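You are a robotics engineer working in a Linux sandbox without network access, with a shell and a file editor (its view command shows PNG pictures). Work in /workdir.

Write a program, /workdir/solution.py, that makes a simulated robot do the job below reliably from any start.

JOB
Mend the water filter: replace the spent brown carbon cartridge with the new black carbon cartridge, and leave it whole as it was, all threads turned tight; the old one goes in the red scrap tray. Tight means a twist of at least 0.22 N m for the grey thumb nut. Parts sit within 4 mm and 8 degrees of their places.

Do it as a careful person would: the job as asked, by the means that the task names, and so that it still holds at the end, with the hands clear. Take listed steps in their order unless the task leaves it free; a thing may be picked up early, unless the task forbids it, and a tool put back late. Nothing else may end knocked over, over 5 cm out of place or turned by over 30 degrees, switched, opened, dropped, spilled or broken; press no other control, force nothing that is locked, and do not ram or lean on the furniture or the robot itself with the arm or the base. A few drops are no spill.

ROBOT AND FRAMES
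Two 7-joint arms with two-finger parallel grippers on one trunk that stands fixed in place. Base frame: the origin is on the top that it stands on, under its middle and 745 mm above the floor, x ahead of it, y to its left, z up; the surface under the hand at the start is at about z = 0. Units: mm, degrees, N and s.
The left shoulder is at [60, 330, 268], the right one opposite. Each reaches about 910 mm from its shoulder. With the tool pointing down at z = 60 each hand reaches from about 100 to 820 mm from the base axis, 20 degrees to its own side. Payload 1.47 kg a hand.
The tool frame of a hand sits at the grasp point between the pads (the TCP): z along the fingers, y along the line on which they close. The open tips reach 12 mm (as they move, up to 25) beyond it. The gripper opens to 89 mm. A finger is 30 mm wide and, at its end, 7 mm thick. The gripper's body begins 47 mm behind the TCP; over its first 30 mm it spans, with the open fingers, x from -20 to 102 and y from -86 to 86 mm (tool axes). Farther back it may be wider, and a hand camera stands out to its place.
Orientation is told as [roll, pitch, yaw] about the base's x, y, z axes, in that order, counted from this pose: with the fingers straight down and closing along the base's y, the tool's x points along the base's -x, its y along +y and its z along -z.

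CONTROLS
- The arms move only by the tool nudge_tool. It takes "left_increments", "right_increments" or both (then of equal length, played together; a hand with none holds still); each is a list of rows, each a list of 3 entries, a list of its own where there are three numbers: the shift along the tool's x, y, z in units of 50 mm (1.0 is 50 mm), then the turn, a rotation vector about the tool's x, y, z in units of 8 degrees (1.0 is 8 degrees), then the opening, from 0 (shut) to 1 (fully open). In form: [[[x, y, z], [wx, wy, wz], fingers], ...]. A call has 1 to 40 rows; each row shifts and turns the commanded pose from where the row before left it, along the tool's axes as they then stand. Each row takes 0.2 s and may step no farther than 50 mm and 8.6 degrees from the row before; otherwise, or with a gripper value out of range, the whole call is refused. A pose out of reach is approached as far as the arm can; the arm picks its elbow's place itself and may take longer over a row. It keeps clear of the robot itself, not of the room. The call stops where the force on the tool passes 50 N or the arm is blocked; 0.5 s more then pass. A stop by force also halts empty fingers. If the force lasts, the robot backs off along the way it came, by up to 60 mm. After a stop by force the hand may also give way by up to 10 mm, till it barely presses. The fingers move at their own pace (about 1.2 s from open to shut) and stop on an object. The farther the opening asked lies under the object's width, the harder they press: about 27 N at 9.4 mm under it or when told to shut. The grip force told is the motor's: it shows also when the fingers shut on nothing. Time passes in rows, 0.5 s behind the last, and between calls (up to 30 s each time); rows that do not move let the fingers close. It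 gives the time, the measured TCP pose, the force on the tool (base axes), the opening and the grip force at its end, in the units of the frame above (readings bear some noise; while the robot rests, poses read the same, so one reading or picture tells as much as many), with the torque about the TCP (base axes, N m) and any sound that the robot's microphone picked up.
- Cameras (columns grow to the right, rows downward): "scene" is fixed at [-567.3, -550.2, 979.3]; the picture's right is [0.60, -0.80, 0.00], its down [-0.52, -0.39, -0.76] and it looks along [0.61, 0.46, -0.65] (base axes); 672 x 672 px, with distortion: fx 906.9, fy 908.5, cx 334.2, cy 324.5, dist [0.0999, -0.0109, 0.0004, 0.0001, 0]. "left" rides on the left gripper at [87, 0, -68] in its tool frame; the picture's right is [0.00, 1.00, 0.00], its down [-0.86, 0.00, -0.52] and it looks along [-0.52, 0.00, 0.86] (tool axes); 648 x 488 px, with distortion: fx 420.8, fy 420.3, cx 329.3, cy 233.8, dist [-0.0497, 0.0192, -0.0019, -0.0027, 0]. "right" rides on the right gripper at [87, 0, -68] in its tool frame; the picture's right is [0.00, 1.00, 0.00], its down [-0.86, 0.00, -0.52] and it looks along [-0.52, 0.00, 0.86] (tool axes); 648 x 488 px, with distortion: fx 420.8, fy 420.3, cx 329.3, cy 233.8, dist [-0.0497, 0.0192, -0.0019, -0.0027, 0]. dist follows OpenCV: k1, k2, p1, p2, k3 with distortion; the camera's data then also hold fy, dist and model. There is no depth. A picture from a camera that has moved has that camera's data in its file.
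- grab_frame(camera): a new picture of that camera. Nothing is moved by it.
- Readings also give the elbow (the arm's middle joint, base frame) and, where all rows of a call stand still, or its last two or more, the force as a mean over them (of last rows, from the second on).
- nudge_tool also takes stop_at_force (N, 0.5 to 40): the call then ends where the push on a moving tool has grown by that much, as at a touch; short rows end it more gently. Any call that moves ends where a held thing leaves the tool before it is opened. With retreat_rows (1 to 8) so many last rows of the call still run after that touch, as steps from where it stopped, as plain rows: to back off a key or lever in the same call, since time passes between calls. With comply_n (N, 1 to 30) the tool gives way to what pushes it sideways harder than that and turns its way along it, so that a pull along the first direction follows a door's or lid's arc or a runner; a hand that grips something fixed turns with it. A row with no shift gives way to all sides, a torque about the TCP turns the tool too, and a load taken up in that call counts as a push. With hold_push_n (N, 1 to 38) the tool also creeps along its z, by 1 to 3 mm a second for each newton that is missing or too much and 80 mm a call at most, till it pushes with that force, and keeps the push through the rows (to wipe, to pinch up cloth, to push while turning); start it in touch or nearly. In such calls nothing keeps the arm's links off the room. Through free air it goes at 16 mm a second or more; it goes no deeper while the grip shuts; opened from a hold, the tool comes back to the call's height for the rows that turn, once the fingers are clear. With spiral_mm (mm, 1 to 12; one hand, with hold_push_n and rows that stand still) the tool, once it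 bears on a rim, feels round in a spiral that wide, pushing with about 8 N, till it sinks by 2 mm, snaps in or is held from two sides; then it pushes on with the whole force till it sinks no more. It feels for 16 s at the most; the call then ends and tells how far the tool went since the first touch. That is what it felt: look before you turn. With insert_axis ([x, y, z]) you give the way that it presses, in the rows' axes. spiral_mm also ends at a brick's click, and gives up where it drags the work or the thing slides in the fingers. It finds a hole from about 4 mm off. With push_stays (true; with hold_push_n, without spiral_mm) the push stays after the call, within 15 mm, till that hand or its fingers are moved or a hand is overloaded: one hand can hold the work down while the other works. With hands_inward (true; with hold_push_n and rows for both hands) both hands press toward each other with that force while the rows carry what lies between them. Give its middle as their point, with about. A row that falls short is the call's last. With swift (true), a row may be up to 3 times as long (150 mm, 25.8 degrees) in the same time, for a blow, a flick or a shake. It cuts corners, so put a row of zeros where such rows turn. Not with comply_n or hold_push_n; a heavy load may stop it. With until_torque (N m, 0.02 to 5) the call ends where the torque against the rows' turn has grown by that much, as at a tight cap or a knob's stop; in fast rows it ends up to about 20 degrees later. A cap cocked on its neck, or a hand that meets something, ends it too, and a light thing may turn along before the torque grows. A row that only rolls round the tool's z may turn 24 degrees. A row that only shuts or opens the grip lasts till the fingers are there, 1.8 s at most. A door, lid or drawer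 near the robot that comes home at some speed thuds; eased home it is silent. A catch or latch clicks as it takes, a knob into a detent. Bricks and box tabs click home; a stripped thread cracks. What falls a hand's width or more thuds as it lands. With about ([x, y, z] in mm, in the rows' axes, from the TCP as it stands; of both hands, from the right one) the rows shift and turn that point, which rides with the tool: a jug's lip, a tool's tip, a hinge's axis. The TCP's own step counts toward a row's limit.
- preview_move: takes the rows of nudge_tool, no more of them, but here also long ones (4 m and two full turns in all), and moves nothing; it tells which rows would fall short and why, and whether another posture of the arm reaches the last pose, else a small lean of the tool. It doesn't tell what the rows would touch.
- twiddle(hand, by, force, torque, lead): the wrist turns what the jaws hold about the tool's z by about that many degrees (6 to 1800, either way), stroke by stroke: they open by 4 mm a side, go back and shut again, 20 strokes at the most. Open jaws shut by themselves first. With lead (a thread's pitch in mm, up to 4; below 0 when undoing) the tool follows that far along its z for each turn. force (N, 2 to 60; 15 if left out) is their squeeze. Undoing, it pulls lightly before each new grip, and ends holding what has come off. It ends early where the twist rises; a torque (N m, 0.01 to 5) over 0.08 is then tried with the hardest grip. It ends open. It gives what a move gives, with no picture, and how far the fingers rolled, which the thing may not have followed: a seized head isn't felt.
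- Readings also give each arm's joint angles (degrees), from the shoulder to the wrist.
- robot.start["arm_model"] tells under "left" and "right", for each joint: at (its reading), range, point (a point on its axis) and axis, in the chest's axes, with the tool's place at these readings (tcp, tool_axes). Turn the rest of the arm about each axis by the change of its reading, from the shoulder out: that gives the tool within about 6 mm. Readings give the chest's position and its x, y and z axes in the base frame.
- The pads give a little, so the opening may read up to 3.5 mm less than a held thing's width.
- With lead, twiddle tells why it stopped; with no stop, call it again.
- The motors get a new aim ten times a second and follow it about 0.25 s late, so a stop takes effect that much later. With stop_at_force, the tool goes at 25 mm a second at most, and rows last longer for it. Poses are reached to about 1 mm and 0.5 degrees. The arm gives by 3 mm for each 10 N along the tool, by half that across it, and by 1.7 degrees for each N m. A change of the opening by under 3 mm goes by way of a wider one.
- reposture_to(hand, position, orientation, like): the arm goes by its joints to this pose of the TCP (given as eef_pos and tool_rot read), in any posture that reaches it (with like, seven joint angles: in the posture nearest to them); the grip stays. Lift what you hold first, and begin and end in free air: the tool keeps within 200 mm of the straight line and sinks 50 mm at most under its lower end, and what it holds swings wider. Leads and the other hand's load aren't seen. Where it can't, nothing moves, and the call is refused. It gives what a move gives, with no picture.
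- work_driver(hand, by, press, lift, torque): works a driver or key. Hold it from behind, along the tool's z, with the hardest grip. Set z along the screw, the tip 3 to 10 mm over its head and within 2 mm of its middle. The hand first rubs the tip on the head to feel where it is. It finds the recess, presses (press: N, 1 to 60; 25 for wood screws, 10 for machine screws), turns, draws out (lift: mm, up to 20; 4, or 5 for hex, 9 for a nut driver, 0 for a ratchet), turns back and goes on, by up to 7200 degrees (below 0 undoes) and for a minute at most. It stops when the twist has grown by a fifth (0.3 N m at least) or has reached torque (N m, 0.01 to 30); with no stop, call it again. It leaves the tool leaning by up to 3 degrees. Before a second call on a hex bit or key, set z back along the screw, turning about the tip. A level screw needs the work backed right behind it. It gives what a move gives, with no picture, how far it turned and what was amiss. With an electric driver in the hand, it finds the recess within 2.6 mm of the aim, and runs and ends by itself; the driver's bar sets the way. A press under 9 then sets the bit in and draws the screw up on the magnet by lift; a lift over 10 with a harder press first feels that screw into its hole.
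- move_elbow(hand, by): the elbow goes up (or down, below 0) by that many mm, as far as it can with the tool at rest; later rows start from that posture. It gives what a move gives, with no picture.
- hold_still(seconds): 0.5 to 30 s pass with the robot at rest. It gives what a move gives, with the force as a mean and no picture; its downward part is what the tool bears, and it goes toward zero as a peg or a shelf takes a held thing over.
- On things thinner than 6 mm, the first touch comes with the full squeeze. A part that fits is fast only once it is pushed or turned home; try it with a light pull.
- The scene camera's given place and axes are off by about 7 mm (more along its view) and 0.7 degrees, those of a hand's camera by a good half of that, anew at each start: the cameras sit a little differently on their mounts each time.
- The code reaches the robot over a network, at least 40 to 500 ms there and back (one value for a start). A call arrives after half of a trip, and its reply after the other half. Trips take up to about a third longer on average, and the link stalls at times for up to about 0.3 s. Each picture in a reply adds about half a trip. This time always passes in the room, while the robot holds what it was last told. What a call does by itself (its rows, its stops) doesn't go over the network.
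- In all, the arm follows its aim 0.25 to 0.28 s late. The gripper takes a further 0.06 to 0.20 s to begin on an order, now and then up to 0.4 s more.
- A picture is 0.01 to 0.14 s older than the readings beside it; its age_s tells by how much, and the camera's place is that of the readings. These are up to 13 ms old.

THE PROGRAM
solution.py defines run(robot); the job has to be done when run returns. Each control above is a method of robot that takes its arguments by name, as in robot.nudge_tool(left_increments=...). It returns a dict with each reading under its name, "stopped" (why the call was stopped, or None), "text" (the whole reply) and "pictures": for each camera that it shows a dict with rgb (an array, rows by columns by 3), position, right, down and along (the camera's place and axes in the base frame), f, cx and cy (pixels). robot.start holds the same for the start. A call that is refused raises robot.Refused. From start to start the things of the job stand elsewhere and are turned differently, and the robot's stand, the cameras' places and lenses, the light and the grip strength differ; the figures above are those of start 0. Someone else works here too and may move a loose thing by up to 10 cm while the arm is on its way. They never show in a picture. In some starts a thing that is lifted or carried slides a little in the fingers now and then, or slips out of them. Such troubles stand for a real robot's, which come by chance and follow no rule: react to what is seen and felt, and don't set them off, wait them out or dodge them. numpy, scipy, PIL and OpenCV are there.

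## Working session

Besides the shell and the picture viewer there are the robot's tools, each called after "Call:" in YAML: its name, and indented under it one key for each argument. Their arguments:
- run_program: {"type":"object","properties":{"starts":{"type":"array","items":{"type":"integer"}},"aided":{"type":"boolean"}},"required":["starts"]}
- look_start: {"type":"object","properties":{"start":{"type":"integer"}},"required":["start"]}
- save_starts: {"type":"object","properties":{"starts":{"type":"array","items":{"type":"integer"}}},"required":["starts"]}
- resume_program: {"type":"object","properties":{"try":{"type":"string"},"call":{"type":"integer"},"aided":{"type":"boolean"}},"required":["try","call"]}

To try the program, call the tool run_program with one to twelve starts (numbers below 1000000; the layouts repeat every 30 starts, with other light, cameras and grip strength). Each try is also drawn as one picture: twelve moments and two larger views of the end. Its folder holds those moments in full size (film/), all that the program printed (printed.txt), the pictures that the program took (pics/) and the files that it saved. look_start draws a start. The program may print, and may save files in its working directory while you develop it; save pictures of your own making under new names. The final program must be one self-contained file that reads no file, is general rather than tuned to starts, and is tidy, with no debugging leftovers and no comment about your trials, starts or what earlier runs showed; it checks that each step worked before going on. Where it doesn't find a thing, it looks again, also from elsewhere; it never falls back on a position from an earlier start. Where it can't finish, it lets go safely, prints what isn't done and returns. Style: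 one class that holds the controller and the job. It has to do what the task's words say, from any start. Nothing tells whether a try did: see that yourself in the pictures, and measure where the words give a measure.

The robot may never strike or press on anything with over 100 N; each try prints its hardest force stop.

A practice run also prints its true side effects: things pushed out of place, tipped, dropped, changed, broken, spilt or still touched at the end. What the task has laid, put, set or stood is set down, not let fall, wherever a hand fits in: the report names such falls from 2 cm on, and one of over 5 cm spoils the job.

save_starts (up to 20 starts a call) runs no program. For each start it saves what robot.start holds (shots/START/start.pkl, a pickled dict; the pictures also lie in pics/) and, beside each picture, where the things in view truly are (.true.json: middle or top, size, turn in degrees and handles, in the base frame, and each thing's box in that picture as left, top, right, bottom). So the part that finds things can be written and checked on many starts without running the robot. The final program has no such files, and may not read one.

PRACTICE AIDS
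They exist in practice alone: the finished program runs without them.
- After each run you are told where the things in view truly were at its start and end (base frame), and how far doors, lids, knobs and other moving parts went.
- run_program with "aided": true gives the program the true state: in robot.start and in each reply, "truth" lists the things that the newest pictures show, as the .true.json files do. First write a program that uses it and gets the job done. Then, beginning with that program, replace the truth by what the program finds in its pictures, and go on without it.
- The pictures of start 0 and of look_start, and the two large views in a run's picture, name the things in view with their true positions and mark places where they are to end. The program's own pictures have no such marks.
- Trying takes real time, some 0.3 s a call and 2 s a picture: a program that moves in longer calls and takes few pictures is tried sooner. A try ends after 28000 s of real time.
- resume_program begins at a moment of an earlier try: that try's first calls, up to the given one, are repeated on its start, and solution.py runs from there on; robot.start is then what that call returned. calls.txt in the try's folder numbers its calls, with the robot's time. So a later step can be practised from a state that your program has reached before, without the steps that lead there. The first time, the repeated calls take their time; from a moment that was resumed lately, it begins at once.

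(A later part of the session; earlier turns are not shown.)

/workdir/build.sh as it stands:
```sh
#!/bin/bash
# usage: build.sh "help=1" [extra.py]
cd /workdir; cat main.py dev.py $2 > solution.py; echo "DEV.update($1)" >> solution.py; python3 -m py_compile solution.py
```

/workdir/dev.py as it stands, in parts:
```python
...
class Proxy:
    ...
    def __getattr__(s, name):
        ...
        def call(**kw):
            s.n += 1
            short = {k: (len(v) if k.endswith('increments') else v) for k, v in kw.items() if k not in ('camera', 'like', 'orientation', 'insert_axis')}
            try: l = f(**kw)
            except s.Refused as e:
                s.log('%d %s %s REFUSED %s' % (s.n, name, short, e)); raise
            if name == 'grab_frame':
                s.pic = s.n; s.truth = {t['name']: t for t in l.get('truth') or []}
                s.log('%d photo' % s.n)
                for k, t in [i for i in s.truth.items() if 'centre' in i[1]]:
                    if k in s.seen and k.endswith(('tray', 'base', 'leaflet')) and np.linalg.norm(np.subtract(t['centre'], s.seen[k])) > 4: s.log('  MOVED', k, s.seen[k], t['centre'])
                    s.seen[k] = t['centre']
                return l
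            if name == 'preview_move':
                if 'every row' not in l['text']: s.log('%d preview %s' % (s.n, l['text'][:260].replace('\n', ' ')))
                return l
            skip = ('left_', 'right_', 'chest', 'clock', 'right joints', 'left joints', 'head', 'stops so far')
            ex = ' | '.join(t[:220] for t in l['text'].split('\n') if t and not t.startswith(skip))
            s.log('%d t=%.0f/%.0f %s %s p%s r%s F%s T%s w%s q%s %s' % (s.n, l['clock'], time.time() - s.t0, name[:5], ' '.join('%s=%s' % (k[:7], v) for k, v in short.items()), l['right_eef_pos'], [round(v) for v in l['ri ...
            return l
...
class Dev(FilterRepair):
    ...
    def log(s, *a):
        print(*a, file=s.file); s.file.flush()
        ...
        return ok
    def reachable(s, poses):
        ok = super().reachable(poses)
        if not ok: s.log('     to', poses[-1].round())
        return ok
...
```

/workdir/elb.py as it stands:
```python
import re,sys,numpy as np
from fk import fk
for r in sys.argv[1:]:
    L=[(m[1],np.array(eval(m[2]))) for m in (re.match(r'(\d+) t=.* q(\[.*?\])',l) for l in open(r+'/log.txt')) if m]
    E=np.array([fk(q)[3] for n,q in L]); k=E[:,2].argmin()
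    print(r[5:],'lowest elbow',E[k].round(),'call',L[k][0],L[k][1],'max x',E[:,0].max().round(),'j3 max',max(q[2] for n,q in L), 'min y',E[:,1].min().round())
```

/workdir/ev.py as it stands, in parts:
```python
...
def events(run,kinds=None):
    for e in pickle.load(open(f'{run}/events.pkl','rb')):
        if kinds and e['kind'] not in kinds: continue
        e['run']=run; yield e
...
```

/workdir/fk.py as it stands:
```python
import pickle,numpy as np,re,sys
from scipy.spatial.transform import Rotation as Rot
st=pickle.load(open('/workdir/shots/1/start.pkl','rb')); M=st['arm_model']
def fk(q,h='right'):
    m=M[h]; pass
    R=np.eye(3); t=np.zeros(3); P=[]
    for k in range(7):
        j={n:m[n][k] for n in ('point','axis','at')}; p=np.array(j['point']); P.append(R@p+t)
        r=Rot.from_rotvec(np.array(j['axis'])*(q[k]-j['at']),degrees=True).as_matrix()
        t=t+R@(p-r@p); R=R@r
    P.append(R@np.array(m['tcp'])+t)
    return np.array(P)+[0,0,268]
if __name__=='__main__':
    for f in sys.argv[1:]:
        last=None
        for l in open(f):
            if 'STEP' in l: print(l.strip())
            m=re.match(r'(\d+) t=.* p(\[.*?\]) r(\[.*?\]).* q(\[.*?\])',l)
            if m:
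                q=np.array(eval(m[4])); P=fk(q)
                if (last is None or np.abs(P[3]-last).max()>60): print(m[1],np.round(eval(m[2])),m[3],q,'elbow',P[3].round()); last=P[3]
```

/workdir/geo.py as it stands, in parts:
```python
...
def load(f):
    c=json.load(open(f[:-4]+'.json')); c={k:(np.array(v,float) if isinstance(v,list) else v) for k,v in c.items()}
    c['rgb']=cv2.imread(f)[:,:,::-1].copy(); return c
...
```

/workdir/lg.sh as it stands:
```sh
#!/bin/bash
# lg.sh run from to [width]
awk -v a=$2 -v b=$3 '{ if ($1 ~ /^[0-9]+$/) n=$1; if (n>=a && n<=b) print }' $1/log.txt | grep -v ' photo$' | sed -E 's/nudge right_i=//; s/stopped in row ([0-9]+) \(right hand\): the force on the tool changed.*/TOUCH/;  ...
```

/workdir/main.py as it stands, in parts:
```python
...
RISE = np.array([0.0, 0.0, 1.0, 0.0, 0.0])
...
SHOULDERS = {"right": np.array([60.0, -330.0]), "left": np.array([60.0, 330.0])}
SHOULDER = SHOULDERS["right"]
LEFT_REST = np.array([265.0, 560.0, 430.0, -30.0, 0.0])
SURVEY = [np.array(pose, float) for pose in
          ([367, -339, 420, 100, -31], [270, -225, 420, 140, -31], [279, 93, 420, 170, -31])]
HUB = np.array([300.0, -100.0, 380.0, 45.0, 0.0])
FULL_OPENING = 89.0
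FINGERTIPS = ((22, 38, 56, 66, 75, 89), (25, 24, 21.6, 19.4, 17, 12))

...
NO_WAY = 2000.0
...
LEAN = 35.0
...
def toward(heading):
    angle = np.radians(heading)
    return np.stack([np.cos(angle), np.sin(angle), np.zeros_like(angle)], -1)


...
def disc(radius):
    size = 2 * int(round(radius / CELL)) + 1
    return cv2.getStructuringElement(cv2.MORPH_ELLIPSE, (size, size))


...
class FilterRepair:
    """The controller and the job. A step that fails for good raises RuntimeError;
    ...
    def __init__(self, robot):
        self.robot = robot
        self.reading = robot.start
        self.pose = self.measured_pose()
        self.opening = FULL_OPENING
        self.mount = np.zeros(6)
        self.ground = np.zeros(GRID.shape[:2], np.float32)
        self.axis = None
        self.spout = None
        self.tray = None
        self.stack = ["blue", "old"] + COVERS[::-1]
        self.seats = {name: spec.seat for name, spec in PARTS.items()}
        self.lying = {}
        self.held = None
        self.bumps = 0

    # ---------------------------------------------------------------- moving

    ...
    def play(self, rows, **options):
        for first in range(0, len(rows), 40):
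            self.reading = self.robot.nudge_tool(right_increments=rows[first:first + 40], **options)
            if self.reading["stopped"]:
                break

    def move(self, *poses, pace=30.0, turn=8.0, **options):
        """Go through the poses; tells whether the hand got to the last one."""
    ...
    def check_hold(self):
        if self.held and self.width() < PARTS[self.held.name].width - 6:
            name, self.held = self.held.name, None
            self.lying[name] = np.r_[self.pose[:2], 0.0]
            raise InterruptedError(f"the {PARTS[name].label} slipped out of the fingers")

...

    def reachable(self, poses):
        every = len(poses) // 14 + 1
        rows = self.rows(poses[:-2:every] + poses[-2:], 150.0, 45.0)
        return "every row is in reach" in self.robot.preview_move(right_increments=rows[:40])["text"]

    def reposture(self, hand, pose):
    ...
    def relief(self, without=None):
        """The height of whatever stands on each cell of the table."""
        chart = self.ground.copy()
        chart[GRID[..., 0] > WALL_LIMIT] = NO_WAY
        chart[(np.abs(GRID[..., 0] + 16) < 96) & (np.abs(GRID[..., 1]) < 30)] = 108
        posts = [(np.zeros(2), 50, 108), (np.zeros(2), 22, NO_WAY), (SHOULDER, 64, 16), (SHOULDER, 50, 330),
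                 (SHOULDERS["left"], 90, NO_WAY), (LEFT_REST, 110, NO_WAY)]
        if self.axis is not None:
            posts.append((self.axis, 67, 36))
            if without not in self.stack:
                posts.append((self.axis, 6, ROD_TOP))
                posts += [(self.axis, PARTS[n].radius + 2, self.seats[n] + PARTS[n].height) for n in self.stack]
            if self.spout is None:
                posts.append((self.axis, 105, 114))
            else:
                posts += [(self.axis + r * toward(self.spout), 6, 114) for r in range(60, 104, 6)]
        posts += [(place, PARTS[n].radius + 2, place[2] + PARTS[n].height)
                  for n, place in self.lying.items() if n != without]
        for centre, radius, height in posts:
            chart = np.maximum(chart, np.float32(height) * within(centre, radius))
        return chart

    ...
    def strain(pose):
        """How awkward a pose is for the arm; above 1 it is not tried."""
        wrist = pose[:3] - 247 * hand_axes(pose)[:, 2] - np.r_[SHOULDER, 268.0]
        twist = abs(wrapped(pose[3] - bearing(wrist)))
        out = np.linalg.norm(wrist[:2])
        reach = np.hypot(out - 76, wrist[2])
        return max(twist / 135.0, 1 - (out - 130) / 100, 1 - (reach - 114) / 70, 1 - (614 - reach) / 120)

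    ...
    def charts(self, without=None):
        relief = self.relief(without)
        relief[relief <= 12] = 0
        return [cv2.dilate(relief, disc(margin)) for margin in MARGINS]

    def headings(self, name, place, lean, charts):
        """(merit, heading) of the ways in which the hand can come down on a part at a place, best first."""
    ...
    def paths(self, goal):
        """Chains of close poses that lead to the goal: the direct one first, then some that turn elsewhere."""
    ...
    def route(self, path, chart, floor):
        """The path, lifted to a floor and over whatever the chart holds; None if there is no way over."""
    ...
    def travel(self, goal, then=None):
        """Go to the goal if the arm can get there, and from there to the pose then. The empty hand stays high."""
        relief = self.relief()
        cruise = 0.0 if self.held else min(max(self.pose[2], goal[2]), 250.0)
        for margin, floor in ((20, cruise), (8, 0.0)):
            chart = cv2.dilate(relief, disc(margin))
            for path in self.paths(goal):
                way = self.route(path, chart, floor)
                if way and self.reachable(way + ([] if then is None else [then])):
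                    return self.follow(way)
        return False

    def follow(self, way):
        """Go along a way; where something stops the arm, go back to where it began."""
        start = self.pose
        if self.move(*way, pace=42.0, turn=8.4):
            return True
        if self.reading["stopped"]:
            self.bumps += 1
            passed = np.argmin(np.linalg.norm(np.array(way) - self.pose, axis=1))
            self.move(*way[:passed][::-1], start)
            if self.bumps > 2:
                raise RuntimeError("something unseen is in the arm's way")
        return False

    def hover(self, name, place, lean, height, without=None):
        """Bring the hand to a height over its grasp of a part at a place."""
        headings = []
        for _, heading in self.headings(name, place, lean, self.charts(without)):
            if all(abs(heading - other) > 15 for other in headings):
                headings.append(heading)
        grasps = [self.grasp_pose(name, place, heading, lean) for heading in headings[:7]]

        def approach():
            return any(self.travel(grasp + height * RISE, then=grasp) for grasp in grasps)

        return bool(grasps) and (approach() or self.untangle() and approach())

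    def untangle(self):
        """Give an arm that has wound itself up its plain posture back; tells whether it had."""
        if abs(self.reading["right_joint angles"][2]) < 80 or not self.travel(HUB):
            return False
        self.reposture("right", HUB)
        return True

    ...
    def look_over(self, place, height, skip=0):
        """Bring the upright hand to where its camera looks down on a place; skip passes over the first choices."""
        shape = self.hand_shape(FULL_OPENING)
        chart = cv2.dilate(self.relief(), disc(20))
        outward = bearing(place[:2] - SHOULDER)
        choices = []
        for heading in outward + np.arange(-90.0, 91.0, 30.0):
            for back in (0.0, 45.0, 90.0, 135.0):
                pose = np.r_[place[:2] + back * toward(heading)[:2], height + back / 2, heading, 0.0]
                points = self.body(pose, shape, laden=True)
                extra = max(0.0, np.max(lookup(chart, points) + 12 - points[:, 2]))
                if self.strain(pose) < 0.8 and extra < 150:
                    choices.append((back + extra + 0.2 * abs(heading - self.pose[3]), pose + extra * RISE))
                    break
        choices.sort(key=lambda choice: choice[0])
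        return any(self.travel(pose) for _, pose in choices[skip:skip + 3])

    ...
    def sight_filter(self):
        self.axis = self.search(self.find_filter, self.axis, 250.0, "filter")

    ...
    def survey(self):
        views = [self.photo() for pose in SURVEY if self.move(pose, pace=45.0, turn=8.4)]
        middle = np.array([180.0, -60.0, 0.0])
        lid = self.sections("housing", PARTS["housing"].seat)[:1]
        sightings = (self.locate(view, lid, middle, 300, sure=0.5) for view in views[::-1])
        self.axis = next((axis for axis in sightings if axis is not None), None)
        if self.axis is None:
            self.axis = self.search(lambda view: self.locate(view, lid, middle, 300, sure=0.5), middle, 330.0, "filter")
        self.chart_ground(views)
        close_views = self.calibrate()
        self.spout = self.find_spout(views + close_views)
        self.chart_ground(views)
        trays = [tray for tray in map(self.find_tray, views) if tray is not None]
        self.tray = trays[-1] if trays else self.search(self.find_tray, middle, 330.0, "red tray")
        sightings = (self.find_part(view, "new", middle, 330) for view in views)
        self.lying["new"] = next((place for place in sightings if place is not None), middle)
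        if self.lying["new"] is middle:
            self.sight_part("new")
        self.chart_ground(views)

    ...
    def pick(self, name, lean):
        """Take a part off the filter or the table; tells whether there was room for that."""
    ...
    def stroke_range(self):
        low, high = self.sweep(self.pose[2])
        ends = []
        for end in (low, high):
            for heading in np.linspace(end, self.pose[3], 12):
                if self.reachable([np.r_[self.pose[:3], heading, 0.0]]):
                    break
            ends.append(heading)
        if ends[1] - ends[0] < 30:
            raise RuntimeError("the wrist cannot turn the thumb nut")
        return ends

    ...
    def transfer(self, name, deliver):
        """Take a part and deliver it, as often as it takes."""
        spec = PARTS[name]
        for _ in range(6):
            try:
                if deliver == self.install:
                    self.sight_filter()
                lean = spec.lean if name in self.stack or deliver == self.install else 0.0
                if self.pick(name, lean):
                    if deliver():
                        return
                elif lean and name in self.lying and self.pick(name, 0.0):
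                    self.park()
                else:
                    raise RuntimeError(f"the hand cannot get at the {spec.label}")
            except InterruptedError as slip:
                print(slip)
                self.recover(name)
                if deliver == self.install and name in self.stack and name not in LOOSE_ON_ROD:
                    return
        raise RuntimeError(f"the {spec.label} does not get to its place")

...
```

View /workdir/view/a.png

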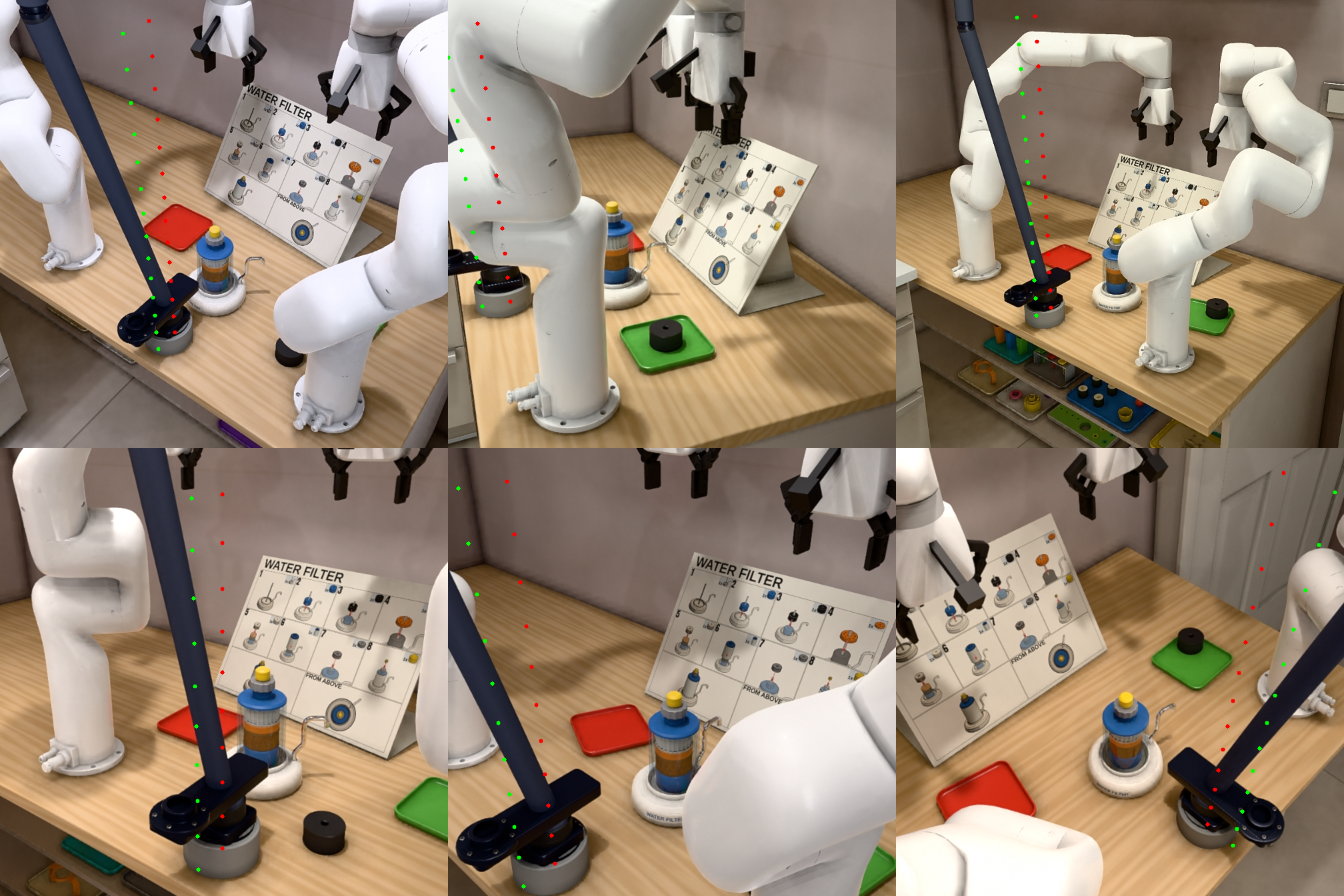

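```bash
cd /workdir && cat > holds.py <<'E'
import re,sys,numpy as np
for r in sys.argv[1:]:
    n=0
    for l in open(r+'/log.txt'):
        m=re.match(r'\s+HOLD (\w+) prior \[(.*?)\] fit \[(.*?)\] true (?:\[(.*?)\]|None) tilt (\S+) lean (\S+)',l)
        if m:
            n+=1
            if m[4] is None: continue
            p,f,t=(np.array(m[k].split(),float) for k in (2,3,4))
            if np.abs(p-t).max()>1.8 or np.abs(f-t).max()>1.8 or float(m[5])>=2 or np.abs(p-f).max()>.3: print(r[5:],n,m[1],'prior-true',(p-t).round(1),'fit-true',(f-t).round(1),'tilt',m[5],'lean',m[6])
E
python3 holds.py runs/016_* runs/012_*; grep -h "PART" runs/016_*/log.txt | grep -v "PART [a-z]* None" | python3 -c "
import sys,re,numpy as np
E={}
for l in sys.stdin:
    m=re.match(r'\s+PART (\w+) \[(.*?)\] true \[(.*?)\]',l)
    if m: E.setdefault(m[1],[]).append(np.linalg.norm(np.array(m[2].split(),float)-np.array(m[3].split(),float)))
for k,v in E.items(): print(k,len(v),np.mean(v).round(1),np.max(v).round(1))"
```

```text
016_start39 2 nut prior-true [-0.5 -0.2 -1. ] fit-true [-0.5 -0.2  0. ] tilt 0 lean -0.0
016_start39 4 pleated prior-true [ 0.6 -1.8 -0.3] fit-true [ 0.6 -1.8 -0.3] tilt 0 lean 34.9
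016_start39 9 spacer prior-true [-1.1  0.5 -0.1] fit-true [-1.1  0.5 -0.6] tilt 0 lean 34.8
016_start39 10 spacer prior-true [-0.8  0.6 -0.9] fit-true [-0.8  0.6 -0.4] tilt 0 lean 34.8
016_start40 1 cap prior-true [-0.5 -0.4 -0.1] fit-true [-0.5 -0.4 -1.1] tilt 0 lean -0.1
016_start40 2 nut prior-true [ 0.   0.3 -0.8] fit-true [0.  0.3 0.2] tilt 0 lean -0.2
016_start40 4 pleated prior-true [0.7 0.1 0.3] fit-true [ 0.7  0.1 -0.2] tilt 0 lean 35.0
016_start42 6 old prior-true [-0.9 -0.5  0.3] fit-true [-1.9 -1.   0.7] tilt 1 lean 38.3
016_start42 7 new prior-true [0.3 0.2 0.4] fit-true [ 0.3  0.2 -0.1] tilt 0 lean 35.0
016_start42 8 spacer prior-true [-0.3  0.9  1.8] fit-true [-0.4  1.1  0.4] tilt 1 lean 36.1
016_start55 1 cap prior-true [ 0.   0.6 -0.3] fit-true [0.  0.6 0.7] tilt 0 lean -0.2
016_start55 2 nut prior-true [0.4 0.4 0.4] fit-true [0.4 0.4 1.4] tilt 0 lean 0.1
016_start55 3 housing prior-true [-0.5 -0.4  2.5] fit-true [-0.5 -0.4  0.5] tilt 0 lean -0.1
016_start55 4 pleated prior-true [-0.2  0.   0.2] fit-true [-1.2  0.6  0.3] tilt 4 lean 32.1
016_start55 6 old prior-true [ 0.  -0.2  0.1] fit-true [ 0.2  0.5 -0.1] tilt 0 lean 37.1
016_start55 7 new prior-true [ 0.5  0.  -0.6] fit-true [-0.1  0.3 -0.9] tilt 0 lean 37.0
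016_start55 9 pleated prior-true [ 0.1  0.1 -0.4] fit-true [-0.7  0.  -0.1] tilt 0 lean 37.1
016_start55 13 cap prior-true [ 0.4 -0.7 -3.8] fit-true [ 0.4 -0.7 -0.3] tilt 0 lean 0.2
016_start56 2 nut prior-true [ 0.7 -0.1 -1.9] fit-true [ 0.7 -0.1 -0.4] tilt 0 lean -0.3
016_start65 2 nut prior-true [ 0.  -0.1 -0.9] fit-true [ 0.  -0.1  0.1] tilt 0 lean 0.1
016_start73 2 nut prior-true [-0.3 -0.1 -0.4] fit-true [-0.3 -0.1  0.1] tilt 0 lean -0.2
016_start73 9 pleated prior-true [-0.2  1.4  0.2] fit-true [0.  2.2 0.5] tilt 1 lean 37.0
016_start73 12 cap prior-true [0.  0.  0.1] fit-true [0.  0.  0.6] tilt 0 lean 0.2
012_start32 1 cap prior-true [ 0.5  0.5 -0.4] fit-true [ 0.  -0.4 -1. ] tilt 0 lean -0.0
012_start32 2 nut prior-true [ 0.5 -0.4 -0.2] fit-true [ 1.9 -1.5 -2.3] tilt 0 lean 0.2
012_start32 3 housing prior-true [ 0.2 -0.6 -0.5] fit-true [-0.4 -1.7 -0.6] tilt 0 lean -0.9
012_start32 4 pleated prior-true [-0.7 -0.2  0.2] fit-true [-6.2 -7.   0.3] tilt 0 lean 36.3
012_start32 5 spacer prior-true [ 0.4  0.8 -0.7] fit-true [ 0.8  0.4 -0.6] tilt 1 lean 35.1
012_start32 6 old prior-true [-0.4 -0.1 -0.1] fit-true [ 0.2 -2.4 -0.5] tilt 0 lean 34.7
012_start32 7 new prior-true [-1.1 -0.8  0.4] fit-true [-2.3 -1.3 -0.3] tilt 0 lean 34.3
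012_start32 8 spacer prior-true [-0.7 -0.1 -0.2] fit-true [-1.  -0.1 -0.1] tilt 1 lean 34.9
012_start32 9 pleated prior-true [-0.3 -0.3  0.5] fit-true [-10.1  -3.5  -2.7] tilt 0 lean 29.0
012_start32 10 housing prior-true [ 0.3  0.6 -0.1] fit-true [-0.7 -1.   0. ] tilt 0 lean -0.7
012_start32 11 nut prior-true [-0.4 -0.3 -0.2] fit-true [-1.  -1.3 -1. ] tilt 0 lean 0.4
012_start32 12 cap prior-true [ 0.1 -0.4 -0.1] fit-true [-0.2 -0.8 -0.3] tilt 0 lean -0.3
012_start33 1 cap prior-true [-0.3 -0.2 -0.1] fit-true [-1.7 -2.3 -1.7] tilt 0 lean 0.1
012_start33 3 housing prior-true [-0.7 -0.3  0.2] fit-true [-2.  -0.5  0.5] tilt 0 lean -1.0
012_start33 4 housing prior-true [-0.9 -0.2 -0.1] fit-true [-1.3 -0.1  0. ] tilt 0 lean -0.7
012_start33 5 pleated prior-true [-0.3  1.1  0.2] fit-true [-4.  -7.9 -0.2] tilt 0 lean 36.5
012_start33 6 spacer prior-true [0.  0.6 0.2] fit-true [ 0.  -1.7 -0.2] tilt 2 lean 35.2
012_start33 7 old prior-true [ 0.   0.5 -0.1] fit-true [-0.3  1.4 -0.1] tilt 0 lean 34.6
012_start33 8 new prior-true [ 1.4 -1.  -0.1] fit-true [-2.  -0.4 -0.6] tilt 0 lean 34.6
012_start33 9 spacer prior-true [-0.8 -0.1  0.1] fit-true [-0.5 -0.5 -0.2] tilt 0 lean 35.3
012_start33 10 pleated prior-true [-0.9  0.5 -0.5] fit-true [-3.8  0.4  0.2] tilt 1 lean 29.8
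012_start33 11 housing prior-true [0.  0.  0.5] fit-true [ 0.1 -1.7  0.6] tilt 0 lean -0.6
012_start33 12 nut prior-true [0.4 0.5 0.5] fit-true [-0.1 -1.9 -0.6] tilt 1 lean 0.1
012_start33 13 cap prior-true [ 0.3 -0.3 -0.1] fit-true [ 0.1 -2.2 -1.5] tilt 0 lean -0.1
012_start35 1 cap prior-true [-0.5 -0.5 -0.1] fit-true [-1.3 -1.3 -0.5] tilt 0 lean -0.1
012_start35 2 nut prior-true [ 0.9  0.5 -0.5] fit-true [-4.6 -5.2 -5.7] tilt 0 lean 0.2
012_start35 3 housing prior-true [0.5 0.5 0. ] fit-true [-1.1 -0.4  0.3] tilt 0 lean -0.5
012_start35 4 pleated prior-true [ 0.5  0.1 -0.1] fit-true [-2.4 -9.6 -0.7] tilt 0 lean 36.1
012_start35 5 spacer prior-true [ 0.2 -0.3  4.9] fit-true [-0.1 -0.5  0.2] tilt 3 lean 35.8
012_start35 6 old prior-true [-0.4  0.2  0.2] fit-true [-1.  1.  0.] tilt 1 lean 34.9
012_start35 7 new prior-true [ 0.2 -0.9  0. ] fit-true [-0.4 -1.2 -0.1] tilt 0 lean 34.8
012_start35 8 spacer prior-true [0.3 0.4 0.5] fit-true [-0.4 -0.6 -0.1] tilt 1 lean 35.6
012_start35 9 pleated prior-true [-0.1 -0.7  0.2] fit-true [ 2.4  2.4 -0.2] tilt 0 lean 31.9
012_start35 10 housing prior-true [-0.3 -0.2  0. ] fit-true [-1.  -1.4  0.5] tilt 0 lean -1.5
012_start35 11 housing prior-true [ 0.3  2.8 -0.5] fit-true [-2.4 -4.6  0.2] tilt 3 lean -4.6
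012_start35 12 housing prior-true [ 0.2  0.2 -0.1] fit-true [-2.5 -5.2  0.1] tilt 4 lean -5.1
012_start35 13 housing prior-true [ 0.9  0.1 -0.3] fit-true [-1.6 -5.3  0.1] tilt 4 lean -5.1
012_start36 1 cap prior-true [-0.3  0.4 -0.1] fit-true [-0.4 -0.6 -0.8] tilt 1 lean -0.2
012_start36 3 housing prior-true [-0.2 -0.6 -0.3] fit-true [-0.2 -1.8  0.2] tilt 0 lean -0.8
012_start36 4 pleated prior-true [ 0.3  0.6 -0.2] fit-true [-1.6 -2.2 -0.2] tilt 0 lean 35.1
012_start36 5 spacer prior-true [-0.3 -0.2 -0.1] fit-true [ 0.2 -0.1 -0.2] tilt 0 lean 35.5
012_start36 6 old prior-true [-0.5  0.5  0.1] fit-true [-1.1  0.3 -0.1] tilt 0 lean 34.7
012_start36 7 new prior-true [ 0.   0.9 -0.3] fit-true [ 1.2 -1.9 -0.7] tilt 0 lean 33.8
012_start36 8 spacer prior-true [ 0.1  0.6 -0.1] fit-true [ 0.7 -0.6 -0.4] tilt 0 lean 34.9
012_start36 10 housing prior-true [-0.1  0.5 -0.6] fit-true [0.8 1.3 0.2] tilt 0 lean 0.7
012_start36 12 cap prior-true [ 0.2  0.3 -0.1] fit-true [ 0.6  0.1 -0.1] tilt 0 lean 0.5
012_start43 1 cap prior-true [-0.2  0.1  0.1] fit-true [-1.6  0.7 -0.2] tilt 0 lean -0.5
012_start43 3 housing prior-true [-0.1 -0.4  0.2] fit-true [-1.8  0.2  0.7] tilt 0 lean -1.1
012_start43 6 old prior-true [-0.2  0.6  0.2] fit-true [-0.6  0.8  0.4] tilt 0 lean 34.7
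012_start47 1 cap prior-true [-0.6  0.1  0.1] fit-true [-0.8 -0.5 -0.2] tilt 0 lean -0.3
012_start47 3 housing prior-true [0.4 0.1 0.3] fit-true [-1.8  0.1  0.6] tilt 0 lean -0.9
012_start47 4 pleated prior-true [-0.7 -0.5  0.1] fit-true [-1.7 -4.2 -0.3] tilt 0 lean 34.8
012_start47 5 spacer prior-true [-0.1  0.   0.1] fit-true [-0.1 -0.5  0. ] tilt 0 lean 35.1
cap 14 0.6 1.3
nut 14 0.6 1.0
housing 14 0.5 0.8
pleated 14 0.7 1.0
spacer 18 0.6 1.2
old 16 0.8 1.6
new 15 0.9 1.6
```

```bash
cd /workdir && ./lg.sh runs/016_start39 185 300 170 | grep -v '^ to\|preview' | sed -n 1,200p | grep -E 'TRAY|PART|STEP|HOLD|INPLACE|fit|reach|NOSET|^[0-9]+ t=[0-9/]+ ([4-9]|[1-4][0-9]) ' | head -70
```

```text
185 t=258/606 4 p[74.4,-149.2,76.6] r[0,-35,-114] F[-0.2,0.2,-0.5] T0.02 w56.2 q[56,-10,22,156,10,68,4] 
 NOSET [ 72. -152. 0.] wood
187 t=263/622 21 p[234.1,172.3,70.5] r[0,-35,-119] F[-0.4,0.2,-0.4] T0.01 w56.2 q[59,55,17,63,-7,98,13] 
 HOLD spacer prior [232.3 169.1 41. ] fit [232.3 169.1 41. ] true [233. 170. 41.] tilt 0 lean 34.9 [0.95 0.95]
191 t=266/636 6 stop_at=4.0 p[233.7,172.0,29.2] r[0,-35,-119] F[0.1,-0.9,0.8] T-0.01 w56.2 q[59,58,16,64,-8,94,13] TOUCH
=== STEP 5 old scrap call 193
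195 t=272/648 14 p[181.0,72.3,249.5] r[0,0,-106] F[-0.5,0.6,-0.5] T-0.01 w88.7 q[57,-11,15,124,3,66,-3] 
199 t=278/661 19 p[183.0,70.1,142.9] r[0,-35,163] F[-0.3,0.8,0.2] T0.02 w73.8 q[46,5,11,130,37,63,51] 
 PART old [180.5 72. 62. ] true [181. 72. 62.] guess [180.7 71.1 62. ] tilt 0 q (0.93,0.59)
205 t=284/679 7 stop_at=4.0 p[184.1,71.5,97.7] r[0,-35,163] F[0.1,0.2,0.7] T-0.04 w73.8 q[46,10,12,131,39,56,48] 
209 t=290/699 14 p[184.1,70.4,232.0] r[0,-35,163] F[0.0,0.3,-1.7] T-0.02 w55.7 q[44,-3,11,123,35,75,58] 
211 t=293/709 10 p[230.0,281.4,81.0] r[0,-35,125] F[0.2,-0.7,-0.3] T-0.01 w55.7 q[58,34,12,104,47,32,84] 
 HOLD old prior [228.8 283.2 44.2] fit [228.8 283.2 44.2] true [230. 283. 44.] tilt 0 lean 34.9 [0.83 0.83]
215 t=297/725 6 stop_at=4.0 p[228.8,280.9,40.7] r[0,-35,125] F[0.3,1.0,-0.2] T0.01 w55.7 q[58,38,14,104,49,28,80] TOUCH
219 t=307/749 33 p[369.0,-339.8,418.8] r[0,31,-80] F[0.0,-0.4,-0.5] T0.04 w89.0 q[66,-53,-50,111,-8,100,-75] 
 TRAY None None
223 t=310/760 8 p[269.8,-225.5,418.5] r[0,31,-40] F[-0.3,0.2,0.0] T0.0 w89.0 q[81,-54,-42,116,-2,108,-88] 
 TRAY None None
227 t=314/771 14 p[279.2,91.8,417.9] r[0,31,-10] F[-0.5,0.1,-0.6] T0.01 w89.0 q[175,-31,-100,74,0,104,-96] 
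 TRAY [228.4 282.6 4. ] None
249 t=322/804 18 p[369.5,-338.4,419.9] r[0,31,-80] F[-0.3,-0.3,0.1] T-0.02 w89.0 q[67,-55,-50,111,-10,100,-74] 
 PART old None true [228. 282. 4.] guess [227.3 282.9 4. ] tilt 0 q (0.0,0.0)
253 t=325/813 8 p[271.4,-224.7,418.7] r[0,31,-40] F[0.0,-0.1,-0.6] T-0.02 w89.0 q[83,-55,-42,116,-3,107,-87] 
 PART old None true [228. 282. 4.] guess [227.3 282.9 4. ] tilt 0 q (0.94,0.1)
257 t=330/825 14 p[279.0,93.2,421.2] r[0,31,-10] F[-0.1,0.3,-0.3] T0.03 w89.0 q[176,-34,-98,72,-2,105,-94] 
 PART old [226.4 282.2 4. ] true [228. 282. 4.] guess [227.3 282.9 4. ] tilt 0 q (0.99,0.83)
=== STEP 6 new install call 259
261 t=333/836 8 p[181.0,69.9,248.7] r[0,0,-17] F[0.5,0.4,0.5] T-0.01 w89.0 q[134,-20,-55,124,-17,68,-76] 
265 t=343/857 40 p[214.7,-79.2,114.0] r[0,-35,110] F[0.8,-0.3,0.2] T0.02 w73.6 q[76,-40,-43,175,16,26,95] 
 PART new [209.2 -76. 0. ] true [210. -76. 0.] guess [209.1 -77.5 0. ] tilt 0 q (0.97,0.95)
271 t=348/870 7 stop_at=4.0 p[209.5,-79.9,36.0] r[0,-35,110] F[0.2,-0.4,-0.7] T0.01 w73.6 q[114,-34,-80,175,28,2,76] 
275 t=353/882 4 p[210.4,-79.1,72.1] r[0,-35,110] F[0.5,-0.4,-0.6] T0.0 w54.3 q[92,-34,-56,176,25,13,84] 
277 t=359/907 27 p[180.0,74.2,238.2] r[0,-35,-97] F[0.9,-0.3,0.7] T0.0 w54.3 q[116,28,-51,89,10,106,-21] 
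 HOLD new prior [179.8 70.9 202.1] fit [179.8 70.9 202.1] true [180. 72. 202.] tilt 0 lean 35.1 [0.91 0.91]
 fit [0.3 1.1] [[1.0]]
 INPLACE True
282 t=369/943 27 stop_at=3.0 p[180.9,74.7,98.1] r[0,-35,-97] F[-0.6,-1.2,1.1] T-0.01 w54.3 q[89,29,-15,101,1,85,-11] TOUCH
=== STEP 7 spacer install call 284
286 t=374/957 12 p[179.8,69.7,250.4] r[0,0,-107] F[-0.2,-0.2,-0.2] T0.05 w89.0 q[87,-11,-13,125,-3,66,2] 
290 t=379/967 13 p[232.3,172.3,75.2] r[0,-35,-129] F[-1.0,0.3,-0.4] T0.02 w73.8 q[77,53,-18,65,20,98,8] 
 PART spacer [231.4 169.5 0. ] true [232. 170. 0.] guess [232.1 169.2 0. ] tilt 0 q (0.98,0.88)
295 t=383/978 4 stop_at=4.0 p[234.7,172.5,28.7] r[0,-35,-129] F[1.0,0.0,-0.5] T-0.02 w73.8 q[76,57,-16,66,21,94,7] 
299 t=388/989 4 p[233.7,171.1,65.8] r[0,-35,-129] F[-0.6,-0.2,-2.1] T0.03 w55.0 q[76,53,-16,66,20,97,8] 
```

```bash
cd /workdir && cp main.py main_v2.py && python3 - <<'E'
s=open('main.py').read()
def rep(a,b):
    global s
    assert s.count(a)==1,(s.count(a),a)
    s=s.replace(a,b)
rep('''            if self.reading["stopped"]:
                break

    def move(''','''            if self.reading["stopped"] or "out of reach" in self.reading["text"]:
                break

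    def move(''')
rep('''    def reachable(self, poses):
        every = len(poses) // 14 + 1
        rows = self.rows(poses[:-2:every] + poses[-2:], 150.0, 45.0)
        return "every row is in reach" in self.robot.preview_move(right_increments=rows[:40])["text"]
''','''    def preview(self, poses):
        """Whether the arm can follow the poses, and whether it can be at the last one in any way."""
        for every in (1, 2, 3, 6):
            rows = self.rows(poses[:-2:every] + poses[-2:], BRISK["pace"] * every, BRISK["turn"] * every)
            if len(rows) <= 40:
                break
        text = self.robot.preview_move(right_increments=rows[:40])["text"]
        return "every row is in reach" in text, "no clear posture" not in text

    def raise_elbow(self):
        """An elbow that has drifted sideways goes back up, where it is clear of the room."""
        twist = self.reading["right_joint angles"][2]
        if 30 < abs(twist) < 150 and abs(twist - self.least_twist) > 10:
            self.reading = self.robot.move_elbow(hand="right", by=300.0)
            self.least_twist = self.reading["right_joint angles"][2]
            self.check_hold()
''')
rep('''        self.bumps = 0
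''','''        self.bumps = 0
        self.least_twist = 0.0
''')
rep('''FULL_OPENING = 89.0
''','''BRISK = {"pace": 42.0, "turn": 8.4}
FULL_OPENING = 89.0
''')
rep('''        posts = [(np.zeros(2), 50, 108), (np.zeros(2), 22, NO_WAY), (SHOULDER, 64, 16), (SHOULDER, 50, 330),
                 (SHOULDERS["left"], 90, NO_WAY), (LEFT_REST, 110, NO_WAY)]
''','''        posts = [(np.zeros(2), 50, 108), (SHOULDER, 64, 16), (SHOULDER, 54, 330), (SHOULDERS["left"], 64, NO_WAY),
                 (LEFT_JOINT, 56, 340), (LEFT_REST, 110, NO_WAY)]
        posts += [(np.array([-back, 0.0]), 24, 160 + 2.7 * back) for back in range(0, 200, 16)]
''')
rep('''SURVEY = [''','''LEFT_JOINT = np.array([120.0, 276.0])
SURVEY = [''')
rep('''        relief = self.relief()
        cruise = 0.0 if self.held else min(max(self.pose[2], goal[2]), 250.0)
        for margin, floor in ((20, cruise), (8, 0.0)):
            chart = cv2.dilate(relief, disc(margin))
            for path in self.paths(goal):
                way = self.route(path, chart, floor)
                if way and self.reachable(way + ([] if then is None else [then])):
                    return self.follow(way)
        return False
''','''        self.raise_elbow()
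        relief = self.relief()
        cruise = 0.0 if self.held else min(max(self.pose[2], goal[2]), 250.0)
        for margin, floor in ((20, cruise), (8, 0.0)):
            chart = cv2.dilate(relief, disc(margin))
            for way in filter(None, (self.route(path, chart, floor) for path in self.paths(goal))):
                clear, possible = self.preview(way + ([] if then is None else [then]))
                if clear or not possible:
                    return clear and self.follow(way)
        return False
''')
rep('''        if self.move(*way, pace=42.0, turn=8.4):
            return True
''','''        if self.move(*way, **BRISK):
            self.raise_elbow()
            return True
''')
rep('''        if abs(self.reading["right_joint angles"][2]) < 80 or not self.travel(HUB):''','''        if abs(self.reading["right_joint angles"][2]) < 100 or not self.travel(HUB):''')
rep('''self.move(pose, pace=45.0, turn=8.4)]''','''self.move(pose, **BRISK)]''')
rep('''                if self.reachable([np.r_[self.pose[:3], heading, 0.0]]):''','''                if self.preview([np.r_[self.pose[:3], heading, 0.0]])[0]:''')
rep('''        """Bring the upright hand to where its camera looks down on a place; skip passes over the first choices."""
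''','''        """Bring the hand to where its camera looks down on a place; skip passes over the first choices."""
''')
rep('''            for back in (0.0, 45.0, 90.0, 135.0):
                pose = np.r_[place[:2] + back * toward(heading)[:2], height + back / 2, heading, 0.0]
''','''            for back, lean in ((0, 0), (45, 0), (90, 0), (135, 0), (0, -31), (-60, -31)):
                pose = np.r_[place[:2] + back * toward(heading)[:2], height + abs(back) / 2, heading, lean]
''')
rep('''                    choices.append((back + extra + 0.2 * abs(heading - self.pose[3]), pose + extra * RISE))
''','''                    cost = abs(back) - 3 * lean + extra + 0.2 * abs(heading - self.pose[3])
                    choices.append((cost, pose + extra * RISE))
''')
rep('''                if deliver == self.install:
                    self.sight_filter()
''','''                self.untangle()
                if deliver == self.install:
                    self.sight_filter()
''')
rep('''                elif lean and name in self.lying and self.pick(name, 0.0):
''','''                elif name in self.lying and any(self.pick(name, other) for other in (0.0, 20.0, LEAN) if other != lean):
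''')
open('main.py','w').write(s)
d=open('dev.py').read()
d=d.replace('''    def reachable(s, poses):
        ok = super().reachable(poses)
        if not ok: s.log('     to', poses[-1].round())''','''    def preview(s, poses):
        ok = super().preview(poses)
        if not ok[0]: s.log('     to', poses[-1].round())''')
d=d.replace("q%s %s' % (","q%s e%.0f %s' % (").replace("[round(v) for v in l['right_joint angles']], ex))","[round(v) for v in l['right_joint angles']], l['right_elbow'][2], ex))")
open('dev.py','w').write(d)
E
cat > t12.py <<'E'
import sys,pickle
from main import *
r=sys.argv[1]; st=pickle.load(open(f'{r}/state{sys.argv[2]}.pkl','rb'))
e=pickle.load(open(r+'/events.pkl','rb'))[0]
j=FilterRepair(SimpleNamespace(start=e['reading'])); j.__dict__.update(st)
for P in [j.lying['new']]+[np.array([x,y,0.]) for x,y in ((78,-227),(121,-240),(27,-199),(103,-221))]:
  for lean in (0,20,35):
    print(P.round(),lean,[(round(m),round(h)) for m,h in j.headings('new',P,lean,j.charts('new'))])
E
python3 t12.py runs/016_start77 6
```

```text
[  48. -217.    0.] 0 []
[  48. -217.    0.] 20 [(2, 96), (2, 106), (2, 86), (1, 116), (-5, 76), (-7, 126), (-7, 66)]
[  48. -217.    0.] 35 [(14, 96), (14, 86), (13, 136), (8, 126), (6, 146), (4, 36), (4, 156)]
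[  78. -227.    0.] 0 []
[  78. -227.    0.] 20 [(-8, 80), (-8, 90), (-8, 70)]
[  78. -227.    0.] 35 [(22, 100), (13, 110), (8, 90), (6, 40), (6, 120)]
[ 121. -240.    0.] 0 []
[ 121. -240.    0.] 20 [(-6, 56), (-6, 66), (-6, 46), (-7, 76), (-7, 36)]
[ 121. -240.    0.] 35 [(22, 36), (14, 46), (13, 26), (7, 16), (6, 6)]
[  27. -199.    0.] 0 []
[  27. -199.    0.] 20 [(26, 124), (25, 134), (15, 74), (13, 64), (13, 144), (9, 114), (3, 104), (3, 94), (3, 54), (3, 154), (2, 84), (-7, 44), (-7, 164)]
[  27. -199.    0.] 35 [(14, 144), (13, 154), (13, 164), (8, 74), (5, 174)]
[ 103. -221.    0.] 0 []
[ 103. -221.    0.] 20 [(4, 68), (3, 58), (3, 78), (2, 88), (2, 48), (1, 98), (1, 38), (-7, 28), (-7, 108)]
[ 103. -221.    0.] 35 [(22, 28), (14, 108), (13, 18), (13, 118), (8, 38), (5, 8), (5, 128)]
```

```bash
cd /workdir && sed -i 's|1 - (reach - 114) / 70|1 - (reach - 104) / 80|' main.py && grep -n "reach - 104" main.py && ./build.sh "" && python3 t12.py runs/016_start77 6 | grep " 20 " && cat > chk.sh <<'E'
#!/bin/bash
for r in "$@"; do echo "#### $r  previews failed: $(grep -c ' preview ' $r/log.txt) elbows: $(grep -c ' move_ ' $r/log.txt)"; grep -nE 'leant on|SLIP|MOVED|NOSET|INPLACE False|(PART [a-z]+|FILTER [a-z]+) None|Traceback|REFUSED|repos.*right' $r/log.txt | tail -n +2 | sed -E 's/ F\[.*q\[/ q[/; s/, /,/g' | tr -s ' ' | cut -c1-150 | head -14; grep -o 'out of reach.*' $r/log.txt | cut -c48-150 | head -4; grep -o 'fingers rolled.*' $r/log.txt | cut -c1-120; done; python3 elb.py "$@"
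E
chmod +x chk.sh
```

```text
322:        return max(twist / 135.0, 1 - (out - 130) / 100, 1 - (reach - 104) / 80, 1 - (614 - reach) / 120)
[  48. -217.    0.] 20 [(5, 96), (5, 106), (5, 86), (4, 116), (-2, 76), (-3, 126), (-3, 66)]
[  78. -227.    0.] 20 [(-4, 80), (-4, 90), (-4, 70), (-5, 60)]
[ 121. -240.    0.] 20 [(-3, 56), (-3, 66), (-3, 46), (-4, 76), (-4, 36), (-5, 86), (-5, 26)]
[  27. -199.    0.] 20 [(28, 124), (27, 134), (17, 74), (15, 64), (15, 144), (10, 114), (5, 54), (5, 154), (4, 104), (4, 94), (4, 84), (-3, 44), (-3, 164)]
[ 103. -221.    0.] 20 [(6, 68), (6, 58), (6, 78), (5, 88), (5, 48), (4, 98), (4, 38), (-4, 28), (-4, 108)]
```

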